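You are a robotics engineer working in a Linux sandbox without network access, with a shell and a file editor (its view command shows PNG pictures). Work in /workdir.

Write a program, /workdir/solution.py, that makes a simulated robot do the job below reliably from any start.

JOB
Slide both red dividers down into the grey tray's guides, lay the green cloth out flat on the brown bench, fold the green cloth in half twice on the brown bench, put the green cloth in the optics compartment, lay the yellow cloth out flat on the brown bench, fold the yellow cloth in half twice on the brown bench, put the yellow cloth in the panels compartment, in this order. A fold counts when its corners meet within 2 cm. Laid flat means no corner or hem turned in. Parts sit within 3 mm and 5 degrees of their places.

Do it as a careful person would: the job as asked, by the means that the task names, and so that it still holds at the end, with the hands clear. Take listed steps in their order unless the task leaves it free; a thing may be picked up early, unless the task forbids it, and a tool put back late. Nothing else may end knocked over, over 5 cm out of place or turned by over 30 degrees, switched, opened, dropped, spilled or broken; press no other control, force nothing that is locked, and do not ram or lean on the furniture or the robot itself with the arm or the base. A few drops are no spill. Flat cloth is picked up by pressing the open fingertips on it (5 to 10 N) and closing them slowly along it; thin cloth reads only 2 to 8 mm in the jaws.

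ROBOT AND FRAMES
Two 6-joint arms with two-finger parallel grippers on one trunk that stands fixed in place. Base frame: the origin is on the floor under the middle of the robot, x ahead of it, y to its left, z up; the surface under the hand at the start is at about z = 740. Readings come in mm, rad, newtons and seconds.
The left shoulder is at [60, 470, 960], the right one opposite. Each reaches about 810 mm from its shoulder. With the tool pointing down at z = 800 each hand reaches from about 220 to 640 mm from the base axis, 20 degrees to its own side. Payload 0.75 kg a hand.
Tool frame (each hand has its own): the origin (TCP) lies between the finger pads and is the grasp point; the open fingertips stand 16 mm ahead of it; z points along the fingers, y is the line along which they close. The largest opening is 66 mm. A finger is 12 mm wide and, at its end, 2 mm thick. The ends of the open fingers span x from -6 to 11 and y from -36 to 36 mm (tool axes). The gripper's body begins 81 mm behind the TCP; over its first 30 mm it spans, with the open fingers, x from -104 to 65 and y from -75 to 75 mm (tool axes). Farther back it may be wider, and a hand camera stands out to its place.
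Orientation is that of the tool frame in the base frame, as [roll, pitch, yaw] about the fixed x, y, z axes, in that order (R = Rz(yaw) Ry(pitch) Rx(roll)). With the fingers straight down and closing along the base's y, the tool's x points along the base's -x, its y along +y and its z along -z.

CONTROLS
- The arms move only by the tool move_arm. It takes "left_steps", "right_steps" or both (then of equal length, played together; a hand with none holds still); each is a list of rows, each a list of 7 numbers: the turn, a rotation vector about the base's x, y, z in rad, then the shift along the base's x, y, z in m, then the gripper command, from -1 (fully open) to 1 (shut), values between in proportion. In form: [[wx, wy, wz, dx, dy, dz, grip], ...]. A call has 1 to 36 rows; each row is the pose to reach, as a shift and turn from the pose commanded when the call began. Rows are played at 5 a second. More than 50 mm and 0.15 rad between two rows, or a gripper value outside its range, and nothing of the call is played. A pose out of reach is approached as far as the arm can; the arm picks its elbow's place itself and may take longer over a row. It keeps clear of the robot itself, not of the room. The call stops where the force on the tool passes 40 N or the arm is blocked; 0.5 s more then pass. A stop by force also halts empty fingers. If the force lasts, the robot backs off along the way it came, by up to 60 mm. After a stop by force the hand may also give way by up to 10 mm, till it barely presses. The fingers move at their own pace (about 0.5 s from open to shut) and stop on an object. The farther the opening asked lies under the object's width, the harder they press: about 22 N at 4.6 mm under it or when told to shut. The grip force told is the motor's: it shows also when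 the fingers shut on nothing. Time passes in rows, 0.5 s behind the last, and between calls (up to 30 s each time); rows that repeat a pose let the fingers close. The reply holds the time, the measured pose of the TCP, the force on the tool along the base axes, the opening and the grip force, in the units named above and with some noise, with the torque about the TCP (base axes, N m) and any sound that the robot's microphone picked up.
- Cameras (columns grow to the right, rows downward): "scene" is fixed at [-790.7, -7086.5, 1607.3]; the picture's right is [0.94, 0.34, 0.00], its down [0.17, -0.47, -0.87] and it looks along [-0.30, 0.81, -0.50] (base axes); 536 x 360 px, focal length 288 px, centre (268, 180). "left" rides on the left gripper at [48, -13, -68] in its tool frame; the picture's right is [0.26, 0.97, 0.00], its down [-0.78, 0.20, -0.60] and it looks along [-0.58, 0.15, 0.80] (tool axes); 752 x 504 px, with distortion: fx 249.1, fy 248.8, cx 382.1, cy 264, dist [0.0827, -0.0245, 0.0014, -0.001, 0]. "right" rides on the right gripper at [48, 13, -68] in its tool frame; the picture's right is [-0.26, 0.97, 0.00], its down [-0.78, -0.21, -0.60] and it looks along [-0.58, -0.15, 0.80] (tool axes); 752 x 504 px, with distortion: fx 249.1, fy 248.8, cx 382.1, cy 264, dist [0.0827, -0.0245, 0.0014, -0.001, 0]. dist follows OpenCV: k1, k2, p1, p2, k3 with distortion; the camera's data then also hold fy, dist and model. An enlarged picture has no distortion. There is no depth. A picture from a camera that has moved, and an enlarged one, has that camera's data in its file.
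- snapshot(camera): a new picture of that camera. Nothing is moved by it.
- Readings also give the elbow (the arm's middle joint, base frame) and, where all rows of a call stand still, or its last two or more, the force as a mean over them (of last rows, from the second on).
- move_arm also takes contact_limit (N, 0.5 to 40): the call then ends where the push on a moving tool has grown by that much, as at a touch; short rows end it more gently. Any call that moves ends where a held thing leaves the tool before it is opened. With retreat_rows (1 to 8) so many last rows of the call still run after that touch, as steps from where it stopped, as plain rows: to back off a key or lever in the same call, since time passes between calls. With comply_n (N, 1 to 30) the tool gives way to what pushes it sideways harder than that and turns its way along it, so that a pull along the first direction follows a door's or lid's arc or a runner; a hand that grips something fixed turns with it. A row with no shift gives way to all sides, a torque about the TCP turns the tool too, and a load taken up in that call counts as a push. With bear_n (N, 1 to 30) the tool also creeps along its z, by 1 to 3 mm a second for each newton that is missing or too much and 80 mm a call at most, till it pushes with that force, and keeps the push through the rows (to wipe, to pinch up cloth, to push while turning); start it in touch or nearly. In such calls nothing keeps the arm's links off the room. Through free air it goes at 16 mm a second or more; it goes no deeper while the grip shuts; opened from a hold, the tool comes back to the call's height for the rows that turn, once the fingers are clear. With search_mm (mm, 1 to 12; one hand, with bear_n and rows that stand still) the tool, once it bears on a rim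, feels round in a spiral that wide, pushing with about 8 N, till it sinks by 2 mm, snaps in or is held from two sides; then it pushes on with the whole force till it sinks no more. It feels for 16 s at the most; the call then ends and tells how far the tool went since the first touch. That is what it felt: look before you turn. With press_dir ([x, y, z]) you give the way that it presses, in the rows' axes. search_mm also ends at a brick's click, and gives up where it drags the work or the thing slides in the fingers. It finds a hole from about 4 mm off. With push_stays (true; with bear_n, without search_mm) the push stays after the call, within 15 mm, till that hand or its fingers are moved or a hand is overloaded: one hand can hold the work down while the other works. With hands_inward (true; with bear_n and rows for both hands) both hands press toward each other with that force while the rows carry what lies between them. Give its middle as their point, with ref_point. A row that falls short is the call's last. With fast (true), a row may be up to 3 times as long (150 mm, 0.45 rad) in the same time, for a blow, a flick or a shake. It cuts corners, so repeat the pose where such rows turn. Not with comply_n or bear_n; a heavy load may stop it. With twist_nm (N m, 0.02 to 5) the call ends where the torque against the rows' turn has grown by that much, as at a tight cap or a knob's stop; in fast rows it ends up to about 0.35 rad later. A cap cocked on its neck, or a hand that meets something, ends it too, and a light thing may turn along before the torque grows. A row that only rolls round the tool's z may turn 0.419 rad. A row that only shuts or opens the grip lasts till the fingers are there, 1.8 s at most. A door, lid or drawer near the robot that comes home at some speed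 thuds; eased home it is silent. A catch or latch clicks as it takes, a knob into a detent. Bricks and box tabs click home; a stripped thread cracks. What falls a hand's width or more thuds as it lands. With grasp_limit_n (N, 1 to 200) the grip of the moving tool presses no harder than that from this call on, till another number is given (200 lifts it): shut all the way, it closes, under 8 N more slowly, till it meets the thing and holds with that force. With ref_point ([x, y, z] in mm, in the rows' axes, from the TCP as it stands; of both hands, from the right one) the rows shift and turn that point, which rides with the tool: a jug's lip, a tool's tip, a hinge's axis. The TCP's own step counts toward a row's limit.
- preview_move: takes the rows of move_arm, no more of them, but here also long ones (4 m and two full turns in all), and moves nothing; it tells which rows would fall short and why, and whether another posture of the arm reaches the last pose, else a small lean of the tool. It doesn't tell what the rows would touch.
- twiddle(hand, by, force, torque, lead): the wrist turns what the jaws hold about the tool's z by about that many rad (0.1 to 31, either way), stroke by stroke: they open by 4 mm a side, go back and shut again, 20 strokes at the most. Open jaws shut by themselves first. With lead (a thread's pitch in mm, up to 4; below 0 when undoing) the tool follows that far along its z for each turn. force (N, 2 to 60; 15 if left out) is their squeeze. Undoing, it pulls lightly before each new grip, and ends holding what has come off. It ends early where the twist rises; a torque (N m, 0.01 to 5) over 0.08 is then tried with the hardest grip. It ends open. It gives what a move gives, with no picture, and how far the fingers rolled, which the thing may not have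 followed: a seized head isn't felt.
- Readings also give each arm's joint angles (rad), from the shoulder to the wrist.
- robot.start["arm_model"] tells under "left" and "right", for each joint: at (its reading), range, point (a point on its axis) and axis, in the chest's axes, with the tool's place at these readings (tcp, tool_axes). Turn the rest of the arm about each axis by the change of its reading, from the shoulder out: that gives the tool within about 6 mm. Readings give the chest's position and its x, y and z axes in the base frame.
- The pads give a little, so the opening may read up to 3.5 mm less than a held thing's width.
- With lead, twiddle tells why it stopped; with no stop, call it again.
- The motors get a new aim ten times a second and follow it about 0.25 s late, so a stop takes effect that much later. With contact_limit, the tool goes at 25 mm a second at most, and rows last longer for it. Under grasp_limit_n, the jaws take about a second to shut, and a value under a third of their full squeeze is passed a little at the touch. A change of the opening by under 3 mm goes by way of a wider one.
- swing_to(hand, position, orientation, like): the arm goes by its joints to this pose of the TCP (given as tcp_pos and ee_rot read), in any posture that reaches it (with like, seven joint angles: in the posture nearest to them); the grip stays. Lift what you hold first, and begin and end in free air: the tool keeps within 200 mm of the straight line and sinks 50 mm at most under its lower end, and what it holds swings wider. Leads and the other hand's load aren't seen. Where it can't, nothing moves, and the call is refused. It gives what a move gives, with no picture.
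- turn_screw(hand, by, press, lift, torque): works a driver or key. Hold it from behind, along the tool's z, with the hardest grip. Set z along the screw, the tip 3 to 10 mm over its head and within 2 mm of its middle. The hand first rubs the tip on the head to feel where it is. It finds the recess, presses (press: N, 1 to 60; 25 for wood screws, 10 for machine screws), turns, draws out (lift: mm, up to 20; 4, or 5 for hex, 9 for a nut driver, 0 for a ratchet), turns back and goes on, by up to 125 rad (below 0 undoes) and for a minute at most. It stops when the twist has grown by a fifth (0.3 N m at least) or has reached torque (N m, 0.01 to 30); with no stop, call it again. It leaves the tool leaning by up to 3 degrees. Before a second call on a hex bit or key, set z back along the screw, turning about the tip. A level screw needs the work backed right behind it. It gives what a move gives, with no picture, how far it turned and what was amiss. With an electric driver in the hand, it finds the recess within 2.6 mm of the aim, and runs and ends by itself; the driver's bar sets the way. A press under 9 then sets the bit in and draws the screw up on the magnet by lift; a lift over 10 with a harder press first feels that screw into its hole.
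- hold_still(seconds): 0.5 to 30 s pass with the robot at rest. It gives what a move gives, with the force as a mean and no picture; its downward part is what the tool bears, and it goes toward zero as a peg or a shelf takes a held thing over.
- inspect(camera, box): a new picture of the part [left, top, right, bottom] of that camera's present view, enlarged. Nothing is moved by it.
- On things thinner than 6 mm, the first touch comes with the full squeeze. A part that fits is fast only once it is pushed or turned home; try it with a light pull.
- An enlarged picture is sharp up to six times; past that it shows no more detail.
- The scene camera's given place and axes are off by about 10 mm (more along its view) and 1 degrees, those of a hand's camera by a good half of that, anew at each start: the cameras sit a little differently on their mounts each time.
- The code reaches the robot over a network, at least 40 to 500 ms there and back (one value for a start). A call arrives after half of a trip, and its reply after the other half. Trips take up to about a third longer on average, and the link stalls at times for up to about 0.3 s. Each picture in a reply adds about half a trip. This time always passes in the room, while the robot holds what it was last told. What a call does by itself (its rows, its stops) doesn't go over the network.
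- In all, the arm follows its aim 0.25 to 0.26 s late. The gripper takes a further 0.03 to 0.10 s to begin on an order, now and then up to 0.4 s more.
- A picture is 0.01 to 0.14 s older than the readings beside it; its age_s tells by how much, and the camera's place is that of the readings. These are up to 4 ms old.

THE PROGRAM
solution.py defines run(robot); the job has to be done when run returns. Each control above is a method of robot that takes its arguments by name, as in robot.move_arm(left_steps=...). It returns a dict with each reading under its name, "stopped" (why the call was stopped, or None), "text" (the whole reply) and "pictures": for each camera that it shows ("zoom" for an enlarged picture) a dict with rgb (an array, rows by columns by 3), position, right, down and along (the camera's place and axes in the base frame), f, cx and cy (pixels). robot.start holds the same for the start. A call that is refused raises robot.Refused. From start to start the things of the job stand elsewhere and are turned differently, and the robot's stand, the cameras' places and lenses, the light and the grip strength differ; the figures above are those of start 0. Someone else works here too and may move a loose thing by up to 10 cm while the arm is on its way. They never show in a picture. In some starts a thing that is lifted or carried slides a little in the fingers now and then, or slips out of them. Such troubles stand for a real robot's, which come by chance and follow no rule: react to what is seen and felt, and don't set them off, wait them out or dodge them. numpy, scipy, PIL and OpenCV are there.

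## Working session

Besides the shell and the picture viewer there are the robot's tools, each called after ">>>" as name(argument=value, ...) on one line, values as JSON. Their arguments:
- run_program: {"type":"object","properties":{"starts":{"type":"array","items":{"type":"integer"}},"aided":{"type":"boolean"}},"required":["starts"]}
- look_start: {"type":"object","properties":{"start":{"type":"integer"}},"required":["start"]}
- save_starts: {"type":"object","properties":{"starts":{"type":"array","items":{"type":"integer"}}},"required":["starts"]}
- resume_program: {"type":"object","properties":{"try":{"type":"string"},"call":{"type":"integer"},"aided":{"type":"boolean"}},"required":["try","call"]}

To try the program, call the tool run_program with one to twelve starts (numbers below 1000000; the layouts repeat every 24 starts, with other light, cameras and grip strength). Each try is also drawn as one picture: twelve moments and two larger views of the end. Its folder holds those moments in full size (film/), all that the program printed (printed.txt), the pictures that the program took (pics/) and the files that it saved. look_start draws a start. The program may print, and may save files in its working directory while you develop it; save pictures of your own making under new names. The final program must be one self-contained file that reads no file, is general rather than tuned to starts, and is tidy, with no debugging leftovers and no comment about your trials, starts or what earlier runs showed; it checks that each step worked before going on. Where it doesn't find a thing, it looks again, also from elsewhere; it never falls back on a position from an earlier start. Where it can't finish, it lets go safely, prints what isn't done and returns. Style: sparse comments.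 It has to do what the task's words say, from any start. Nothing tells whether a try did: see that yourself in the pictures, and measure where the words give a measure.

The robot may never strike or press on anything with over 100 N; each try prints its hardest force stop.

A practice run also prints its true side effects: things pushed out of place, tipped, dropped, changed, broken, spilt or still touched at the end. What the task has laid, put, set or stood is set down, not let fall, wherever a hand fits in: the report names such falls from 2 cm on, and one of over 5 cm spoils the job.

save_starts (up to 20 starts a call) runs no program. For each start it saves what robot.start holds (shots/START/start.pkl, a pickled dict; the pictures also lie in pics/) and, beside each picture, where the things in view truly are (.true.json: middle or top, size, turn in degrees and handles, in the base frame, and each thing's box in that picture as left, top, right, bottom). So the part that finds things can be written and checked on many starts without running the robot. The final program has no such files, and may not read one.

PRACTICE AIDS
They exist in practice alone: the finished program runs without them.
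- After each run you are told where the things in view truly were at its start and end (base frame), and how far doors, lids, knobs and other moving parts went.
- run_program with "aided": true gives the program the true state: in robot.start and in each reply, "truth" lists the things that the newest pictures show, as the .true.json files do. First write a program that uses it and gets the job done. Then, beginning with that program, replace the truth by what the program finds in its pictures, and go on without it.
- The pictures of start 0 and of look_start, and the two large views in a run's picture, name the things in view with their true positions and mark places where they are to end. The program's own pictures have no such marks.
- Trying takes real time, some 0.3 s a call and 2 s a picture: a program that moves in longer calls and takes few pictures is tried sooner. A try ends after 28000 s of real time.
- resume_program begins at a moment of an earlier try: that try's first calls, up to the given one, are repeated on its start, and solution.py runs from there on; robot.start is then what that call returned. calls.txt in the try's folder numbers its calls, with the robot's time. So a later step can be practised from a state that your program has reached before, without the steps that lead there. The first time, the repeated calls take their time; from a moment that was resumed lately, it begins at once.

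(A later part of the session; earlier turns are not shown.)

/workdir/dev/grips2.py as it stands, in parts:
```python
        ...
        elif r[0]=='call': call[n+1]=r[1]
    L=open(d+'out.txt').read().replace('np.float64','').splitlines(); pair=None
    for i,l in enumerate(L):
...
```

```bash
cd /workdir; grep -v "shift\|lifted\|RES\|took \[\|closed" runs/040_start4/out.txt | sed 's/np.float64//g' | cut -c1-165 | head -50; python dev/sheets.py 4 380 040_start4
```

```text
[360s c3 r3] look green area 0.965 sure 1.00 sides [251. 251. 257. 262.] gaps [3.6 1.5 0.4 4.1] [[537, 127], [287, 145], [251, -103], [506, -133]]
[360s c3 r3]    truth [[535, 122, 11], [274, 144, 9], [248, -112, 4], [504, -131, 1]] 0.94 17.0
[360s c3 r3] pair 2.18 [([500.0, -117.0], 32.0, 1.0), ([528.0, 108.0], 32.0, 1.0)]
[375s c13 r22] took l[506, 111, 16]w1.8 r[478, -121, 15]w1.6 [[508, 121, 28], [276, 145, 9], [245, -110, 4], [478, -127, 25]] 0.88 28.0
[385s c18 r42] laid l[296, 120, 14]w1.8 r[297, -116, 12]w1.6 [[292, 126, 28], [512, 129, 1], [513, -137, 1], [294, -122, 22]] 0.9 28.0
[391s c23 r49] look green area 0.941 sure 1.00 sides [240. 264. 245. 263.] gaps [2.2 1.1 4.6 0.2] [[529, 129], [290, 132], [286, -132], [530, -134]]
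[391s c23 r49]    truth [[284, 134, 1], [512, 129, 1], [513, -137, 1], [283, -126, 3]] 0.93 10.0
[391s c23 r49] pair 2.69 [([522.0, -124.0], 32.0, 1.0), ([520.0, 117.0], 32.0, 1.0)]
[405s c33 r73] took l[499, 117, 17]w1.9 r[497, -122, 14]w1.9 [[298, 145, 1], [495, 120, 1], [498, -134, 12], [293, -115, 3]] 0.79 24.0
[415s c38 r93] laid l[294, 123, 12]w1.6 r[297, -122, 8]w1.9 [[503, 156, 3], [323, 127, 2], [296, -132, 8], [524, -104, 1]] 0.86 15.0
[422s c43 r100] look green area 0.862 sure 1.00 sides [210. 264. 234. 263.] gaps [0.3 1.1 3.  4.8] [[501, 154], [292, 133], [290, -131], [523, -109]]
[422s c43 r100]    truth [[503, 155, 3], [325, 123, 2], [303, -132, 8], [522, -106, 1]] 0.86 16.0
[422s c43 r100] pair 2.13 [([298.0, 121.0], 32.0, 1.0), ([298.0, -116.0], 32.0, 1.0)]
[435s c53 r122] took l[322, 125, 18]w2.2 r[319, -116, 19]w1.8 [[505, 154, 3], [332, 124, 7], [321, -134, 29], [518, -104, 1]] 0.75 46.0
[445s c58 r144] laid l[293, 121, 10]w2.2 r[293, -123, 4]w1.8 [[492, 150, 2], [308, 121, 8], [291, -139, 17], [509, -113, 1]] 0.85 31.0
[452s c63 r154] look green area 0.872 sure 1.00 sides [219. 263. 228. 266.] gaps [0.5 6.6 0.6 4.9] [[491, 149], [273, 128], [284, -135], [511, -116]]
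[452s c63 r154]    truth [[493, 150, 3], [304, 120, 4], [289, -138, 5], [509, -113, 1]] 0.86 16.0
[452s c63 r154] pair 1.62 [([283.0, 112.0], 32.0, 1.0), ([288.0, -123.0], 32.0, 1.0)]
[465s c73 r171] took l[307, 114, 19]w1.8 r[309, -125, 20]w1.8 [[493, 146, 3], [321, 123, 6], [308, -143, 28], [505, -114, 1]] 0.75 45.0
[475s c78 r192] laid l[298, 120, 11]w1.8 r[291, -121, 11]w1.9 [[512, 135, 3], [314, 128, 2], [288, -138, 20], [508, -126, 1]] 0.85 35.0
[481s c83 r199] look green area 0.888 sure 1.00 sides [229. 264. 229. 263.] gaps [ 0.6 10.5  1.4  5. ] [[511, 134], [283, 132], [281, -132], [511, -129]]
[481s c83 r199]    truth [[512, 135, 3], [319, 123, 2], [292, -138, 4], [508, -126, 1]] 0.89 17.0
[481s c83 r199] pair 2.4 [([502.0, -115.0], 32.0, 1.0), ([502.0, 121.0], 32.0, 1.0)]
[495s c93 r214] took l[482, 119, 19]w1.6 r[482, -114, 23]w0.9 [[482, 131, 31], [320, 123, 2], [294, -138, 5], [483, -120, 25]] 0.78 31.0
[505s c98 r232] laid l[295, 117, 12]w1.5 r[293, -116, 13]w0.9 [[291, 128, 23], [518, 138, 1], [537, -126, 1], [292, -122, 15]] 0.9 23.0
[511s c103 r239] look green area 0.989 sure 1.00 sides [259. 257. 255. 267.] gaps [3.9 0.5 5.  3.7] [[517, 141], [259, 121], [283, -135], [537, -125]]
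[511s c103 r239]    truth [[256, 122, 1], [518, 138, 1], [537, -126, 1], [276, -126, 6]] 0.97 10.0
[511s c103 r239] pair 2.29 [([504.0, 129.0], 32.0, 1.0), ([273.0, 115.0], 32.0, 1.0)]
[522s c110 r247] TEXT right hand out of reach, approached as far as the arm can: row 3 (row 3: the arm would meet the robot's body; short by 3.0 mm and 0.0 rad)
[527s c113 r259] took l[505, 106, 19]w0.9 r[295, 101, 16]w1.6 [[287, 92, 13], [515, 108, 24], [539, -125, 1], [277, -127, 5]] 0.91 26.0
[532s c114 r272] FAIL the left hand doesn't hold the cloth < lay check_hold
[547s c121 r295] look green area 0.062 sure 1.00 sides [ 87.  48. 108.  46.] gaps [ 6.2 13.   7.   4.4] [[436, 117], [356, 150], [321, 117], [419, 74]]
[547s c121 r295]    truth [[321, 12, 106], [322, 59, 351], [326, 84, 90], [340, 20, 1]] 0.17 351.0
[547s c121 r295] CRASH Traceback (most recent call last):
  File "solution.py", line 2083, in run
    try: _run(robot)
         ~~~~^^^^^^^
  File "solution.py", line 2075, in run
    try: w.lay(w.choose_pair(sheet,0),sheet)
         ~~~~~^^^^^^^^^^^^^^^^^^^^^^^^^^^^^^
  File "solution.py", line 1775, in lay
    by_hem = grips[cell.left].scoops
             ~~~~~^^^^^^^^^^^
TypeError: 'NoneType' object is not subscriptable
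```

View /tmp/a.png

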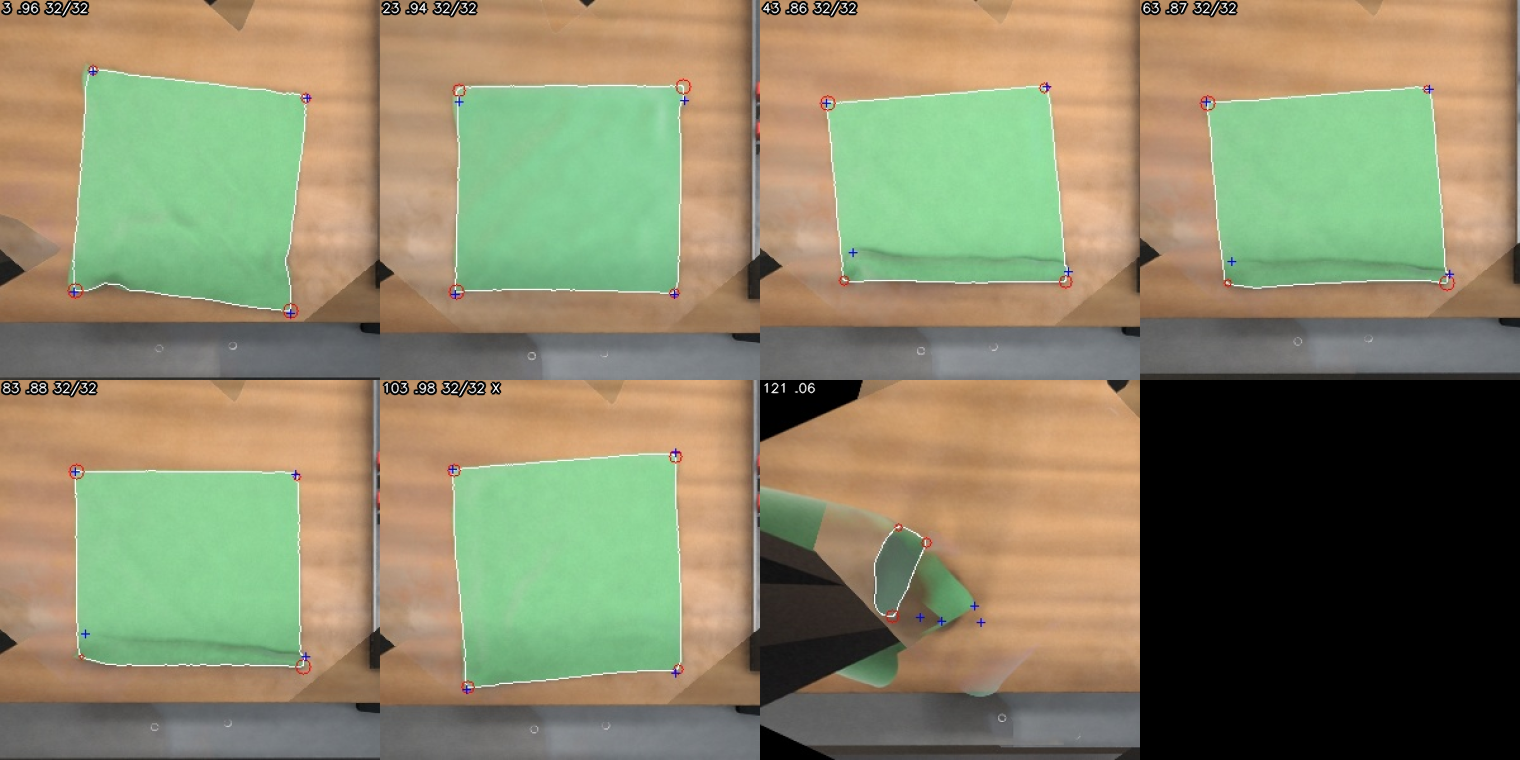

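```bash
cd /workdir; wc -l src/*.py dev/*.py; cat src/p0*.py src/p1*.py src/p2*.py
```

```text
   140 src/p0_base.py
   295 src/p1_arm.py
   237 src/p2_view.py
   137 src/p3_survey.py
   134 src/p4_cell.py
   125 src/p5_dividers.py
   283 src/p6_insert.py
   108 src/p7_sheet.py
   206 src/p8_hands.py
   276 src/p9_cloth.py
    15 dev/build.py
   107 dev/dbg.py
    32 dev/ex0.py
    20 dev/grips.py
    28 dev/grips2.py
    87 dev/lib0.py
    12 dev/mont.py
   122 dev/old_p8.py
   245 dev/old_p9.py
    27 dev/rec.py
    20 dev/sheets.py
     5 dev/sol.py
    53 dev/t1.py
    14 dev/t10.py
    29 dev/t11.py
     7 dev/t12.py
    19 dev/t13.py
    19 dev/t14.py
    35 dev/t2.py
    45 dev/t3.py
    61 dev/t4.py
    23 dev/t5.py
    31 dev/t6.py
    11 dev/t7.py
     5 dev/t8.py
    18 dev/t9.py
    51 dev/vis0.py
    20 dev/x1.py
    16 dev/x10.py
    16 dev/x11.py
    17 dev/x12.py
     7 dev/x13.py
    22 dev/x14.py
     9 dev/x15.py
    19 dev/x2.py
     5 dev/x3.py
    88 dev/x4.py
    32 dev/x5.py
    40 dev/x6.py
    48 dev/x7.py
    44 dev/x8.py
    64 dev/x9.py
  3529 total
"""Sets two dividers into a tray, then spreads, folds and stows two cloths.

Lengths are in mm and angles in rad. The arms' readings are corrected by a model that is
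fitted, at each start, to the edges of the bench, the tray and the fingers in the pictures.
"""
from contextlib import suppress
from itertools import permutations

import cv2
import numpy as np
from scipy.ndimage import gaussian_filter1d, map_coordinates
from scipy.spatial.transform import Rotation

BENCH_Z = 740.0
TRAY_HALF = np.array([201.0, 94.0, 17.0])
TRAY_FLOOR = BENCH_Z + 4
SLOT_OFFSET = 20.7
COMPARTMENT_OFFSET = 112.0
DIVIDER_HALF = np.array([89.5, 6.0, 22.0])
MAX_OPENING = 66.0
UP = np.array([0.0, 0.0, 1.0])
TOOL_DOWN = np.diag([-1.0, 1.0, -1.0])


class Failure(Exception):
    """A step that could not be completed."""


def vec(*values):
    return np.array(values, float)


def norm(v):
    return np.linalg.norm(v, axis=-1)


def unit(v):
    return v / np.maximum(norm(v), 1e-12)[..., None]


def wrap(angle, period=2 * np.pi):
    return (angle + period / 2) % period - period / 2


def heading(v):
    return np.arctan2(v[..., 1], v[..., 0])


def direction(angle):
    return np.stack([np.cos(angle), np.sin(angle)], -1)


def across(v):
    return np.stack([-v[..., 1], v[..., 0]], -1)


def raised(xy, height=0.0):
    """The point at this height above the bench."""
    xy = np.asarray(xy, float)[..., :2]
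    return np.concatenate([xy, np.full(xy.shape[:-1] + (1,), BENCH_Z + height)], -1)


def rot(w):
    return Rotation.from_rotvec(w).as_matrix()


def rot_z(angle):
    return rot(UP * angle)


def rotvec(R):
    return Rotation.from_matrix(R).as_rotvec()


def apply(R, v):
    return (R @ v[..., None])[..., 0]


def orthonormal(R):
    u, _, v = np.linalg.svd(R)
    return u @ v


def tool_rotation(yaw, lean=(0.0, 0.0)):
    """Fingers down and the camera facing yaw, then the fingertips swung by the vector lean."""
    return rot(vec(lean[1], -lean[0], 0)) @ rot_z(yaw) @ TOOL_DOWN


def yaw_and_lean(R):
    lean = unit(R[:2, 2]) * np.arccos(np.clip(-R[2, 2], -1, 1))
    return heading(-(rot(vec(-lean[1], lean[0], 0)) @ R)[:, 0]), lean


CORNER_SIGNS = np.array([[x, y, z] for x in (-1, 1) for y in (-1, 1) for z in (-1, 1)], float)


class Box:
    def __init__(self, centre, R, half):
        self.centre, self.R, self.half = np.array(centre, float), R, np.array(half, float)

    def corners(self):
        return self.centre + (CORNER_SIGNS * self.half) @ self.R.T

    def local(self, points):
        return (points - self.centre) @ self.R

    def moved(self, shift, turn=(0.0, 0.0, 0.0)):
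        return Box(self.centre + shift, rot(np.array(turn, float)) @ self.R, self.half)

    def clearance(self, xy):
        """Distance in the plan from the box's footprint, negative inside."""
        axes = unit(self.R[:2, 0])
        axes = np.stack([axes, across(axes)], 1)
        half = np.abs((self.corners() - self.centre)[:, :2] @ axes).max(0)
        d = np.abs((np.asarray(xy)[..., :2] - self.centre[:2]) @ axes) - half
        return norm(np.maximum(d, 0)) + np.minimum(d.max(-1), 0)

    def outline(self, eye):
        """Corner index pairs of the silhouette, ordered so that their planes face outward."""
        seen, corners, pairs = self.local(eye), self.corners(), []
        for i, signs in enumerate(CORNER_SIGNS):
            for axis in range(3):
                faces = np.delete(signs * seen > self.half, axis)
                if signs[axis] < 0 and faces[0] != faces[1]:
                    j = i + (4 >> axis)
                    inward = np.cross(corners[i] - eye, corners[j] - eye) @ (self.centre - eye) > 0
                    pairs.append((j, i) if inward else (i, j))
        return np.array(pairs, int).reshape(-1, 2)


def robust_fit(residuals, x, spread, scale, prior=0.0, weight=1.0, steps=3):
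    """Gauss-Newton with a Cauchy loss of width scale and a Gaussian prior of this spread."""
    x, spread = np.array(x, float), np.array(spread, float)
    for _ in range(steps):
        r = residuals(x)
        J = np.stack([(residuals(x + d) - r) / 1e-4 for d in np.diag(spread * 1e-4)], 1)
        w = weight / (scale ** 2 + r ** 2)
        H = J.T @ (J * w[:, None]) + np.eye(len(x))
        x -= spread * np.linalg.solve(H, J.T @ (w * r) + (x - prior) / spread)
    return x
JOINTS = [0, 1, 3, 4, 5, 6]
TIP = vec(3, 0, 16)
# Joint offsets, sag of four joints, shift and tilt of the shoulder, shift and turn of the camera.
ERROR_SPREAD = np.r_[0.03, 0.03, 0.03, 0.07, 0.05, 0.09, [0.006] * 4, 15, 10, 10, 0.015, 0.015,
                     1.0, 1.0, 1.5, [0.007] * 3]

# How far a joint trails its command by friction, sinks under the arm's weight, and gives to 1 N mm.
DEAD_BAND = vec(4.3, 10, 7, 1, 2, 4) / 1000
SAG = vec(0, 7, 5.5, 0, 3, 0) / 1000
GIVE = 4e-6

# Spheres round a hand, from its fingertips: centre and radius.
HAND_SPHERES = np.array([[0, 0, -15, 25], [0, 25, -60, 33], [0, -25, -60, 33], [0, 50, -108, 30], [0, -50, -108, 30],
                         [-75, 0, -112, 35], [42, 0, -92, 28], [0, 0, -115, 50], [0, 0, -170, 45], [0, 0, -216, 45]], float)
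# The robot keeps its hands ahead of its stand, up to this height.
STAND_FRONT, STAND_TOP = 168.0, 900.0


class Arm:
    """One arm's kinematics. Poses are those of the point between the fingertips' ends."""

    def __init__(self, name, start):
        model, chest = start["arm_model"][name], np.array(start["chest position"])
        self.name = name
        self.side = 1 if name == "left" else -1
        self.at = np.array(model["at"])[JOINTS]
        self.limits = np.array(model["range"])[JOINTS]
        self.axes = unit(np.array(model["axis"])[JOINTS])
        self.points = np.array(model["point"])[JOINTS] + chest
        self.tcp = np.array(model["tcp"]) + chest
        self.shoulder = self.points[1]
        upper = self.points[2] - self.shoulder
        self.links = norm(np.diff([self.shoulder, self.points[2], self.points[4], self.tcp], axis=0))
        self.crank = np.arctan2(norm(upper[:2]), upper[2]) - self.at[1]
        self.errors = np.zeros(len(ERROR_SPREAD))
        self.read(start)
        self.lead, self.aimed = np.zeros(6), self.fine_q
        camera = start["pictures"][name]
        self.told_mount = (self.read_R.T @ (camera["position"] - self.read_p), self.read_R.T @ camera_axes(camera))
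        self.mount = self.told_mount
        self.opening, self.push = MAX_OPENING, 0.0

    def read(self, reply):
        self.q = np.array(reply[self.name + "_joint angles"])[JOINTS]
        self.read_p = np.array(reply[self.name + "_tcp_pos"], float)
        self.read_R = Rotation.from_euler("xyz", reply[self.name + "_ee_rot"]).as_matrix()
        self.fine_q = self.joints(self.read_p, self.read_R)[0]
        self.width = reply[self.name + "_width"]
        self.force = np.array(reply[self.name + "_wrist_force"], float)

    def follow(self, picture):
        """Brings the pose up to date from the camera's place in a new picture."""
        self.read_R = camera_axes(picture) @ self.told_mount[1].T
        self.read_p = picture["position"] - self.read_R @ self.told_mount[0]
        self.fine_q = self.joints(self.read_p, self.read_R)[0]

    def posture(self, q):
        """Joint axes, points on them, and the weight's torque about each."""
        R, t, axes, points = np.eye(3), np.zeros(3), [], []
        for axis, point, turn in zip(self.axes, self.points, rot(self.axes * (q - self.at)[:, None])):
            axes.append(R @ axis)
            points.append(R @ point + t)
            t, R = t + R @ (point - turn @ point), R @ turn
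        axes, points = np.array(axes), np.array(points)
        masses = (points[[1, 2, 4]] + [points[2], points[4], R @ self.tcp + t]) / 2
        levers = np.array([(masses[first:] - points[j]).sum(0) for j, first in enumerate([0, 0, 1, 1, 2, 2])])
        return axes, points, (np.cross(levers, -UP) * axes).sum(1) / [300, 300, 300, 100, 100, 100]

    def true_camera(self, posture, p, R, errors):
        """The camera's true pose from its told one; takes stacks of poses as well."""
        axes, points, torque = posture
        offsets = errors[:6] + torque * np.r_[0, errors[6:10], 0]
        p, R = p + R @ errors[15:18], R @ rot(errors[18:21])
        for j in range(5, -1, -1):
            turn = rot(axes[..., j, :] * offsets[..., j, None])
            p, R = points[..., j, :] + apply(turn, p - points[..., j, :]), turn @ R
        tilt = rot(np.r_[errors[13:15], 0])
        return self.shoulder + apply(tilt, p - self.shoulder) + errors[10:13], tilt @ R

    def true_pose(self, q, p, R):
        p, R = self.true_camera(self.posture(q), p + R @ self.told_mount[0], R @ self.told_mount[1], self.errors)
        R = R @ self.mount[1].T
        return p + R @ (TIP - self.mount[0]), R

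    @property
    def pose(self):
        return self.true_pose(self.q, self.read_p, self.read_R)

    @property
    def tip(self):
        return self.pose[0]

    def joints(self, tcp, R):
        """Joint angles for a pose as read, and the reach left over."""
        upper, fore, hand = self.links
        w = tcp - hand * R[:, 2] - self.shoulder
        spare = upper + fore - norm(w)
        d = np.clip(norm(w), 50, upper + fore - 1e-3)
        line, swing = np.arctan2(norm(w[:2]), w[2]), heading(w)
        lift = line - np.arccos((upper ** 2 + d ** 2 - fore ** 2) / (2 * upper * d)) - self.crank
        slope = line + np.arccos((fore ** 2 + d ** 2 - upper ** 2) / (2 * fore * d))
        along = np.r_[np.sin(slope) * direction(swing), np.cos(slope)]
        level = np.r_[across(direction(swing)), 0]
        hinge = unit(np.cross(along, R[:, 2]))
        roll = np.arctan2(np.cross(level, hinge) @ along, level @ hinge)
        spin = np.arctan2(np.cross(hinge, R[:, 1]) @ R[:, 2], hinge @ R[:, 1])
        pitch = np.arccos(np.clip(along @ R[:, 2], -1, 1))
        return vec(swing, lift, slope - lift, roll, pitch, spin) * [-self.side, 1, 1, -self.side, 1, -self.side], spare

    def reading_for(self, tip, R, rounds=2):
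        """The pose to read when the fingertips truly are at this one."""
        read_p, read_R = tip - R @ TIP, R
        for _ in range(rounds):
            true_p, true_R = self.true_pose(self.joints(read_p, read_R)[0], read_p, read_R)
            turn = R @ true_R.T
            read_p, read_R = tip + turn @ (read_p - true_p), turn @ read_R
        return read_p, read_R

    def commands(self, rows):
        """The present command, then those under which the soft joints follow these poses and push down."""
        self.lead = np.clip(self.lead + self.aimed - self.fine_q, -DEAD_BAND, DEAD_BAND)
        self.aimed, aims = self.fine_q, []
        for p, R, _, push in [(self.read_p, self.read_R, self.opening, self.push)] + rows:
            q = self.joints(p, R)[0]
            self.lead = np.clip(self.lead + 6 * (q - self.aimed), -DEAD_BAND, DEAD_BAND)
            self.aimed = q
            axes, points, torque = self.posture(q)
            levers = np.cross(axes, p + R @ TIP - points)[:, 2]
            turns = axes * (self.lead - SAG * torque - GIVE * push * levers)[:, None]
            aims.append((p + np.cross(turns, p - points).sum(0), rot(turns.sum(0)) @ R))
        return aims

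    def arrived(self, origin, stopped):
        """A joint that has moved far trails by its dead band, wherever it came to rest."""
        slid = np.clip(np.abs(self.fine_q - origin) / (5 * DEAD_BAND), 0, 1)
        self.aimed = self.aimed + slid * (self.fine_q - self.aimed)
        if stopped:
            self.lead, self.aimed, self.push = np.zeros(6), self.fine_q, 0.0

    def ease(self, tip, R, exact=False):
        """How well a pose can be taken: below 0 it can't, from 1 on with room to spare."""
        q, spare = self.joints(*(self.reading_for(tip, R, 1) if exact else (tip - R @ TIP, R)))
        room = np.minimum(q - self.limits[:, 0], self.limits[:, 1] - q).min()
        return min((spare - (6 if exact else 14)) / 20, (room - 0.15) / 0.3, (q[4] - 0.25) / 0.3,
                   (1.5 - abs(q[3])) / 0.5, stand_gap(tip, R) / 20)

    def within_reach(self, p, R):
        q, spare = self.joints(p, R)
        return spare > -2 and (q > self.limits[:, 0]).all() and (q < self.limits[:, 1]).all()

    def bearing(self, point):
        return heading(point[:2] - self.shoulder[:2])

    def reaching(self, tip, yaw, max_lean=0.65, wanted=0.6, lean=(0.0, 0.0), outward=None):
        """The orientation nearest to the one asked in which the point is reached, or None."""
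        outward = direction(self.bearing(tip)) if outward is None else outward
        best, found = 0.0, None
        for extra in sorted(np.arange(-0.3, max_lean + 0.01, 0.05), key=abs):
            total = np.array(lean) + extra * outward
            if norm(total) <= max_lean + 0.01:
                R = tool_rotation(yaw, total)
                ease = self.ease(tip, R)
                if ease >= wanted:
                    return R
                if ease > best:
                    best, found = ease, R
        return found

    def between(self, start, end, share):
        """Poses on the way, turning so that the wrist doesn't pass its limit."""
        states = []
        for p, R in (start, end):
            yaw, lean = yaw_and_lean(R)
            bearing = self.bearing(p - R[:, 2] * self.links[2])
            states.append(np.r_[p, bearing + wrap(yaw - bearing), lean])
        return [(s[:3], tool_rotation(s[3], s[4:])) for s in states[0] + np.outer(share, states[1] - states[0])]


def camera_axes(picture):
    return orthonormal(np.stack([picture["right"], picture["down"], picture["along"]], 1))


def grip_value(opening):
    return float(np.clip(1 - 2 * opening / MAX_OPENING, -1, 1))


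def hands_gap(pose, other):
    a, b = (p + HAND_SPHERES[:, :3] @ R.T for p, R in (pose[:2], other[:2]))
    return (norm(a[:, None] - b) - HAND_SPHERES[:, 3, None] - HAND_SPHERES[:, 3]).min()


def stand_gap(tip, R):
    centres, radii = tip + HAND_SPHERES[:-1, :3] @ R.T, HAND_SPHERES[:-1, 3]
< truncated lines 388-416 >
...in track]
                                     for arm, track in tracks.items()], 0))
            tracks = {arm: track[done:] for arm, track in tracks.items()}
        return not self.stopped

    def send(self, tracks, **options):
        origins = {arm: arm.fine_q for arm in tracks}
        aims = {arm: arm.commands(track) for arm, track in tracks.items()}
        for first in range(0, max(map(len, tracks.values())), 36):
            steps = {}
            for arm, track in tracks.items():
                (p0, R0), *poses = aims[arm][first:first + 37]
                openings = [row[2] for row in track[first:first + 36]]
                steps[arm.name + "_steps"] = [[*map(float, np.r_[rotvec(R @ R0.T), (p - p0) / 1000]), grip_value(w)]
                                              for (p, R), w in zip(poses, openings)]
                arm.opening, arm.push = track[first:first + 36][-1][2:]
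            trace_call(steps, options)  #dbg
            reply = self.robot.move_arm(**steps, **options)
            self.note(reply)
            if "out of reach" in reply["text"] and any(norm(arm.read_p - track[:first + 36][-1][0]) > 20
                                                       for arm, track in tracks.items()):
                self.stopped = self.stopped or "fell short"
            if self.stopped:
                break
        for arm in tracks:
            arm.arrived(origins[arm], self.stopped)
        return not self.stopped

    def move(self, paths, step=35.0, turn=0.125, rest=0, push=0.0, **options):
        """Takes each arm along its waypoints (tip, R) or (tip, R, opening), all in time; rests with a push."""
        legs = max(map(len, paths.values()))
        last = {arm: (*arm.pose, arm.opening) for arm in paths}
        tracks = {arm: [] for arm in paths}
        least_gap = min(8, hands_gap(self.left.pose, self.right.pose) - 2)
        for leg in range(legs):
            goals = {arm: (*path[min(leg, len(path) - 1)], last[arm][2])[:3] for arm, path in paths.items()}
            count = 1
            while True:
                rows, need, ways = {}, 0.0, {arm: [arm.pose] * count for arm in self.arms}
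                share = np.arange(1, count + 1) / count
                for arm, goal in goals.items():
                    ways[arm] = arm.between(last[arm][:2], goal[:2], share)
                    poses = [arm.reading_for(*pose) for pose in ways[arm]]
                    rows[arm] = [(*pose, last[arm][2] + s * (goal[2] - last[arm][2]), 0.0) for pose, s in zip(poses, share)]
                    chain = (tracks[arm][-1:] or [(arm.read_p, arm.read_R)]) + poses
                    for a, b in zip(chain, chain[1:]):
                        need = max(need, norm(b[0] - a[0]) / step, norm(rotvec(b[1] @ a[1].T)) / turn)
                if need <= 1.03:
                    break
                if count > 150:
                    raise Failure(f"no smooth way for the {' and '.join(arm.name for arm in paths)} arm")
                count = max(count + 1, min(int(count * need), 4 * count + 8))
            if min(map(hands_gap, *ways.values())) < least_gap:
                raise Failure("the hands would meet")
            for arm in paths:
                if not all(arm.within_reach(*row[:2]) for row in rows[arm][min(2, count - 1):]):
                    raise Failure(f"the way is out of the {arm.name} arm's reach")
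                tracks[arm] += rows[arm]
            last = goals
        return self.play({arm: track + [(*track[-1][:3], push)] * rest for arm, track in tracks.items()}, **options)

    def settle(self, goals, within=1.5, tries=3):
        """Corrects what the soft joints leave of the way to these poses; height counts less."""
        for _ in range(tries):
            off = {arm: [goal] for arm, goal in goals.items() if norm((goal[0] - arm.tip) * [1, 1, 0.5]) > within}
            if not off or not self.move(off, rest=1):
                break

    def set_opening(self, openings, rows=1, **options):
        return self.play({arm: [(arm.read_p, arm.read_R, w, arm.push) for w in np.linspace(arm.opening, goal, rows + 1)[1:]]
                          for arm, goal in openings.items()}, **options)

    def wait(self, seconds):
        self.note(self.robot.hold_still(seconds=seconds))
# Silhouette edges of the finger on the tool's +y side, with the jaws shut.
FINGER_EDGES = np.array([[[17.2, 22.2, -30], [8.1, 1.9, 16]],
                         [[8.1, 0, 16], [-1.8, 0, 16]],
                         [[-1.8, 0, 16], [-22.2, 5.7, -40]]])
FINGER_PARTS = [np.array([[8.1, 0, 16], [8.1, 2, 16], [-1.8, 0, 16], [17.2, 22.2, -30], [17, 5, -30],
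                          [-22.2, 5.7, -40], [-20, 25, -40]]),
                np.array([[15, 5, -22], [16, 20, -24], [21, 6, -33], [21, 28, -33], [26, 7, -44], [26, 36, -44],
                          [26, 7, -56], [26, 38, -56], [-22.2, 5.7, -40], [-34, 8, -70], [-30, 40, -70]], float)]


def sample(image, pixels):
    x = np.clip(np.rint(pixels[..., 0]), 0, image.shape[1] - 1).astype(int)
    y = np.clip(np.rint(pixels[..., 1]), 0, image.shape[0] - 1).astype(int)
    return image[y, x]


def disc(radius):
    return cv2.getStructuringElement(cv2.MORPH_ELLIPSE, (2 * int(radius) + 1,) * 2)


def grown(mask, radius):
    return cv2.dilate(mask.astype(np.uint8), disc(radius)) > 0


def shrunk(mask, radius):
    return cv2.erode(mask.astype(np.uint8), disc(radius)) > 0


def opened(mask, radius):
    return grown(shrunk(mask, radius), radius)


def blobs(mask, least=1):
    """The connected parts of a mask, the largest first."""
    count, labels, stats, _ = cv2.connectedComponentsWithStats(mask.astype(np.uint8))
    order = sorted(range(1, count), key=lambda i: -stats[i, cv2.CC_STAT_AREA])
    return [labels == i for i in order[:12] if stats[i, cv2.CC_STAT_AREA] >= least]


def contours(mask, mode=cv2.RETR_LIST):
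    return [c[:, 0].astype(float) for c in cv2.findContours(mask.astype(np.uint8), mode, cv2.CHAIN_APPROX_NONE)[0]]


def edge_points(mask, strength, stride):
    """Sub-pixel points on the straighter parts of a mask's outline, and their outward normals."""
    points, normals = [np.zeros((0, 2))], [np.zeros((0, 2))]
    for contour in contours(mask):
        if len(contour) >= 30:
            tangent = np.roll(contour, -4, 0) - np.roll(contour, 4, 0)
            keep = (norm(tangent) > 6.5) & (contour > 5).all(1) & (contour < np.array(mask.shape[::-1]) - 6).all(1)
            points.append(contour[keep][::stride])
            normals.append(across(unit(tangent))[keep][::stride])
    points, normals = np.vstack(points), np.vstack(normals)
    offsets = np.arange(-4, 4.1, 0.5)
    probes = points[:, None] + normals[:, None] * offsets[:, None]
    drop = np.maximum(-np.diff(map_coordinates(strength, [probes[..., 1], probes[..., 0]], order=1)), 0)
    drop = np.maximum(drop - 0.4 * drop.max(1, keepdims=True), 0) + 1e-9
    return points + normals * (drop @ (offsets[:-1] + 0.25) / drop.sum(1))[:, None], normals


def finger_segments(width):
    near = FINGER_EDGES + [0, width / 2, 0]
    return np.concatenate([near, (near * [1, -1, 1])[:, ::-1]])


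class Edges:
    """Edge points as rays in the camera's frame, each with the normal of its edge."""

    def __init__(self, rays, normals):
        self.rays, self.normals = rays, normals

    def misses(self, segments, p, R):
        a, b = (segments[:, 0] - p) @ R, (segments[:, 1] - p) @ R
        planes = unit(np.cross(a, b))
        beside = (self.rays @ np.cross(planes, a).T > 0) & (self.rays @ np.cross(b, planes).T > 0)
        return np.where(beside & (self.normals @ planes.T > 0.85), np.abs(self.rays @ planes.T), np.inf)

    def match(self, segments, p, R, tolerance):
        """The rays that lie near one of the projected segments, and which one each does."""
        misses = self.misses(segments, p, R)
        near = misses.min(1) < tolerance
        return self.rays[near], misses.argmin(1)[near]

    def without(self, segments, p, R, tolerance):
        far = self.misses(segments, p, R).min(1) >= tolerance
        return Edges(self.rays[far], self.normals[far])


def edge_misses(rays, which, segments, p, R):
    return (rays * (unit(np.cross(segments[:, 0] - p, segments[:, 1] - p)) @ R)[which]).sum(1)


def evened(which, most=10):
    """Weights that keep a long edge from counting for more than a few points."""
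    return np.minimum(1, most / np.bincount(which, minlength=1)[which])


def fit_box(box, sights, spread, tolerances, hollow=False):
    """Fits a box to (edges, p, R) sights; spread is that of its shifts and turns in its own axes.

    With hollow, the edges are those of the background, and face into the box.
    """
    def placed(x):
        return box.moved(box.R @ x[:3], box.R @ x[3:])

    x, matches = np.zeros(6), []
    for tolerance in tolerances:
        now, matches = placed(x), []
        for edges, p, R in sights:
            outline = now.outline(p)[:, ::-1 if hollow else 1]
            matches.append((*edges.match(now.corners()[outline], p, R, tolerance), outline, p, R))

        def residuals(y):
            corners = placed(y).corners()
            return np.concatenate([edge_misses(rays, which, corners[outline], p, R)
                                   for rays, which, outline, p, R in matches])

        x = robust_fit(residuals, x, spread, tolerance / 4, steps=2,
                       weight=np.concatenate([evened(match[1], 6) for match in matches]))
    return placed(x), np.concatenate([np.bincount(match[1], minlength=6) for match in matches])


class View:
    """A hand camera's picture with its true pose."""

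    def __init__(self, picture, arm):
        self.arm, self.rgb, self.width = arm, picture["rgb"], arm.width
        self.K = np.array([[picture["f"], 0, picture["cx"]], [0, picture.get("fy", picture["f"]), picture["cy"]],
                           [0, 0, 1.0]])
        self.dist = np.array(picture.get("dist", np.zeros(5)), float)
        self.told = np.array(picture["position"], float), camera_axes(picture)
        self.posture = arm.posture(arm.q)
        self.known_masks = None
        self.place()

    def place(self):
        self.p, self.R = self.arm.true_camera(self.posture, *self.told, self.arm.errors)

    def colours(self):
        """The smoothed picture, its log red/green and green/blue ratios, and its brightness."""
        image = cv2.GaussianBlur(self.rgb.astype(np.float32), (0, 0), 0.9) + 4
        return image, np.log(image[..., 0] / image[..., 1]), np.log(image[..., 1] / image[..., 2]), image.max(2)

    def rays(self, pixels):
        if not len(pixels):
            return np.zeros((0, 3))
        flat = cv2.undistortPointsIter(np.array(pixels, float).reshape(-1, 1, 2), self.K, self.dist, None, None,
                                       (3, 30, 1e-6))[:, 0]
        return unit(np.c_[flat, np.ones(len(flat))])

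    def pixels(self, local):
        depth = np.maximum(local[..., 2], 1e-3)
        x, y = local[..., 0] / depth, local[..., 1] / depth
        r = np.minimum(x * x + y * y, 3.6)
        k1, k2, p1, p2, k3 = self.dist
        bent = np.stack([x * k + 2 * p1 * x * y + p2 * (r + 2 * x * x), y * k + p1 * (r + 2 * y * y) + 2 * p2 * x * y], -1)
        return bent * np.diag(self.K)[:2] + self.K[:2, 2]

    def project(self, points):
        return self.pixels((points - self.p) @ self.R)

    def shows(self, pixels, margin=2):
        return ((pixels >= margin) & (pixels <= np.array(self.rgb.shape[1::-1]) - 1 - margin)).all(-1)

    def on_plane(self, pixels, height=0.0):
        rays = self.rays(pixels) @ self.R.T
        return self.p + rays * ((BENCH_Z + height - self.p[2]) / np.minimum(rays[:, 2], -1e-3))[:, None]

    def fingers(self, margin=3):
        mask = np.zeros(self.rgb.shape[:2], np.uint8)
        p, R = self.arm.mount
        for side in (1, -1):
            for part in FINGER_PARTS:
                local = ((part + [0, self.width / 2, 0]) * [1, side, 1] - p) @ R
                local[:, 2] = np.maximum(local[:, 2], 3)
                hull = cv2.convexHull((local[:, :2] / local[:, 2:]).astype(np.float32))[:, 0]
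                rim = np.linspace(hull, np.roll(hull, -1, 0), 12, axis=1).reshape(-1, 2)
                cv2.fillPoly(mask, [np.rint(self.pixels(np.c_[rim, np.ones(len(rim))])).astype(np.int32)], 1)
        return grown(mask, margin)

    def masks(self):
        """Where the picture shows each of the things, told by colour."""
        if self.known_masks:
            return self.known_masks
        _, u, v, value = self.colours()
        free = ~self.fingers(1)
        wood = (u > 0.07) & (u < 0.5) & (v > 0.09) & (v - 1.6 * u < 0.22) & (value > 45) & free
        masks = {"wood": wood,
                 "red": (u > 0.36) & (v < np.minimum(0.6 * u, u - 0.25)) & (value > 35),
                 "green": (u < -0.12) & (v > 0.08) & (value > 25),
                 "yellow": (v - 1.6 * u > 0.27) & (u > -0.08) & (v > 0.35) & (value > 50)}
        masks = {name: opened(mask, 1) for name, mask in masks.items()}
        masks["grey"] = (np.abs(u) < 0.2) & (u < 0.1) & (v < 0.15) & free
        self.known_masks = masks
        return masks

    def edges(self, points, normals):
        rays = self.rays(points)
        planes = unit(np.cross(rays, self.rays(points + across(normals)) - rays))
        return Edges(rays, planes * np.sign(((self.rays(points + normals) - rays) * planes).sum(1))[:, None])

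    def wood_edges(self):
        image, masks = self.colours()[0], self.masks()
        points, normals = edge_points(masks["wood"], image[..., 0] - image[..., 2], 4)
        outside = points + 4 * normals
        keep = sample(masks["grey"], outside) & ~sample(self.fingers(5), outside)
        return self.edges(points[keep], normals[keep])


class Plan:
    """A grid over the bench, seen from above."""

    def __init__(self, centre, reach, cell):
        self.cell = cell
        self.origin = np.array(centre[:2], float) - reach
        x, y = (np.arange(int(n)) * cell for n in np.broadcast_to(reach, 2) * 2 / cell + 1)
        self.xy = self.origin + np.stack(np.meshgrid(x, y), -1)

    def lookup(self, view, height=0.0):
        """A function that lays a picture's mask onto the grid at this height."""
        pixels = view.project(raised(self.xy, height))
        inside = view.shows(pixels)
        return lambda mask: sample(mask, pixels) & inside

    def world(self, cells):
        return self.origin + np.asarray(cells) * self.cell

    def cells(self, xy):
        return (np.asarray(xy)[..., :2] - self.origin) / self.cell


def rectangle(xy):
    """Centre, heading of the long side and half sizes of the tightest rectangle."""
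    centre, size, angle = cv2.minAreaRect(xy.astype(np.float32))
    yaw = np.radians(angle) + (np.pi / 2 if size[1] > size[0] else 0)
    return np.array(centre, float), wrap(yaw, np.pi), np.sort(size)[::-1] / 2
```

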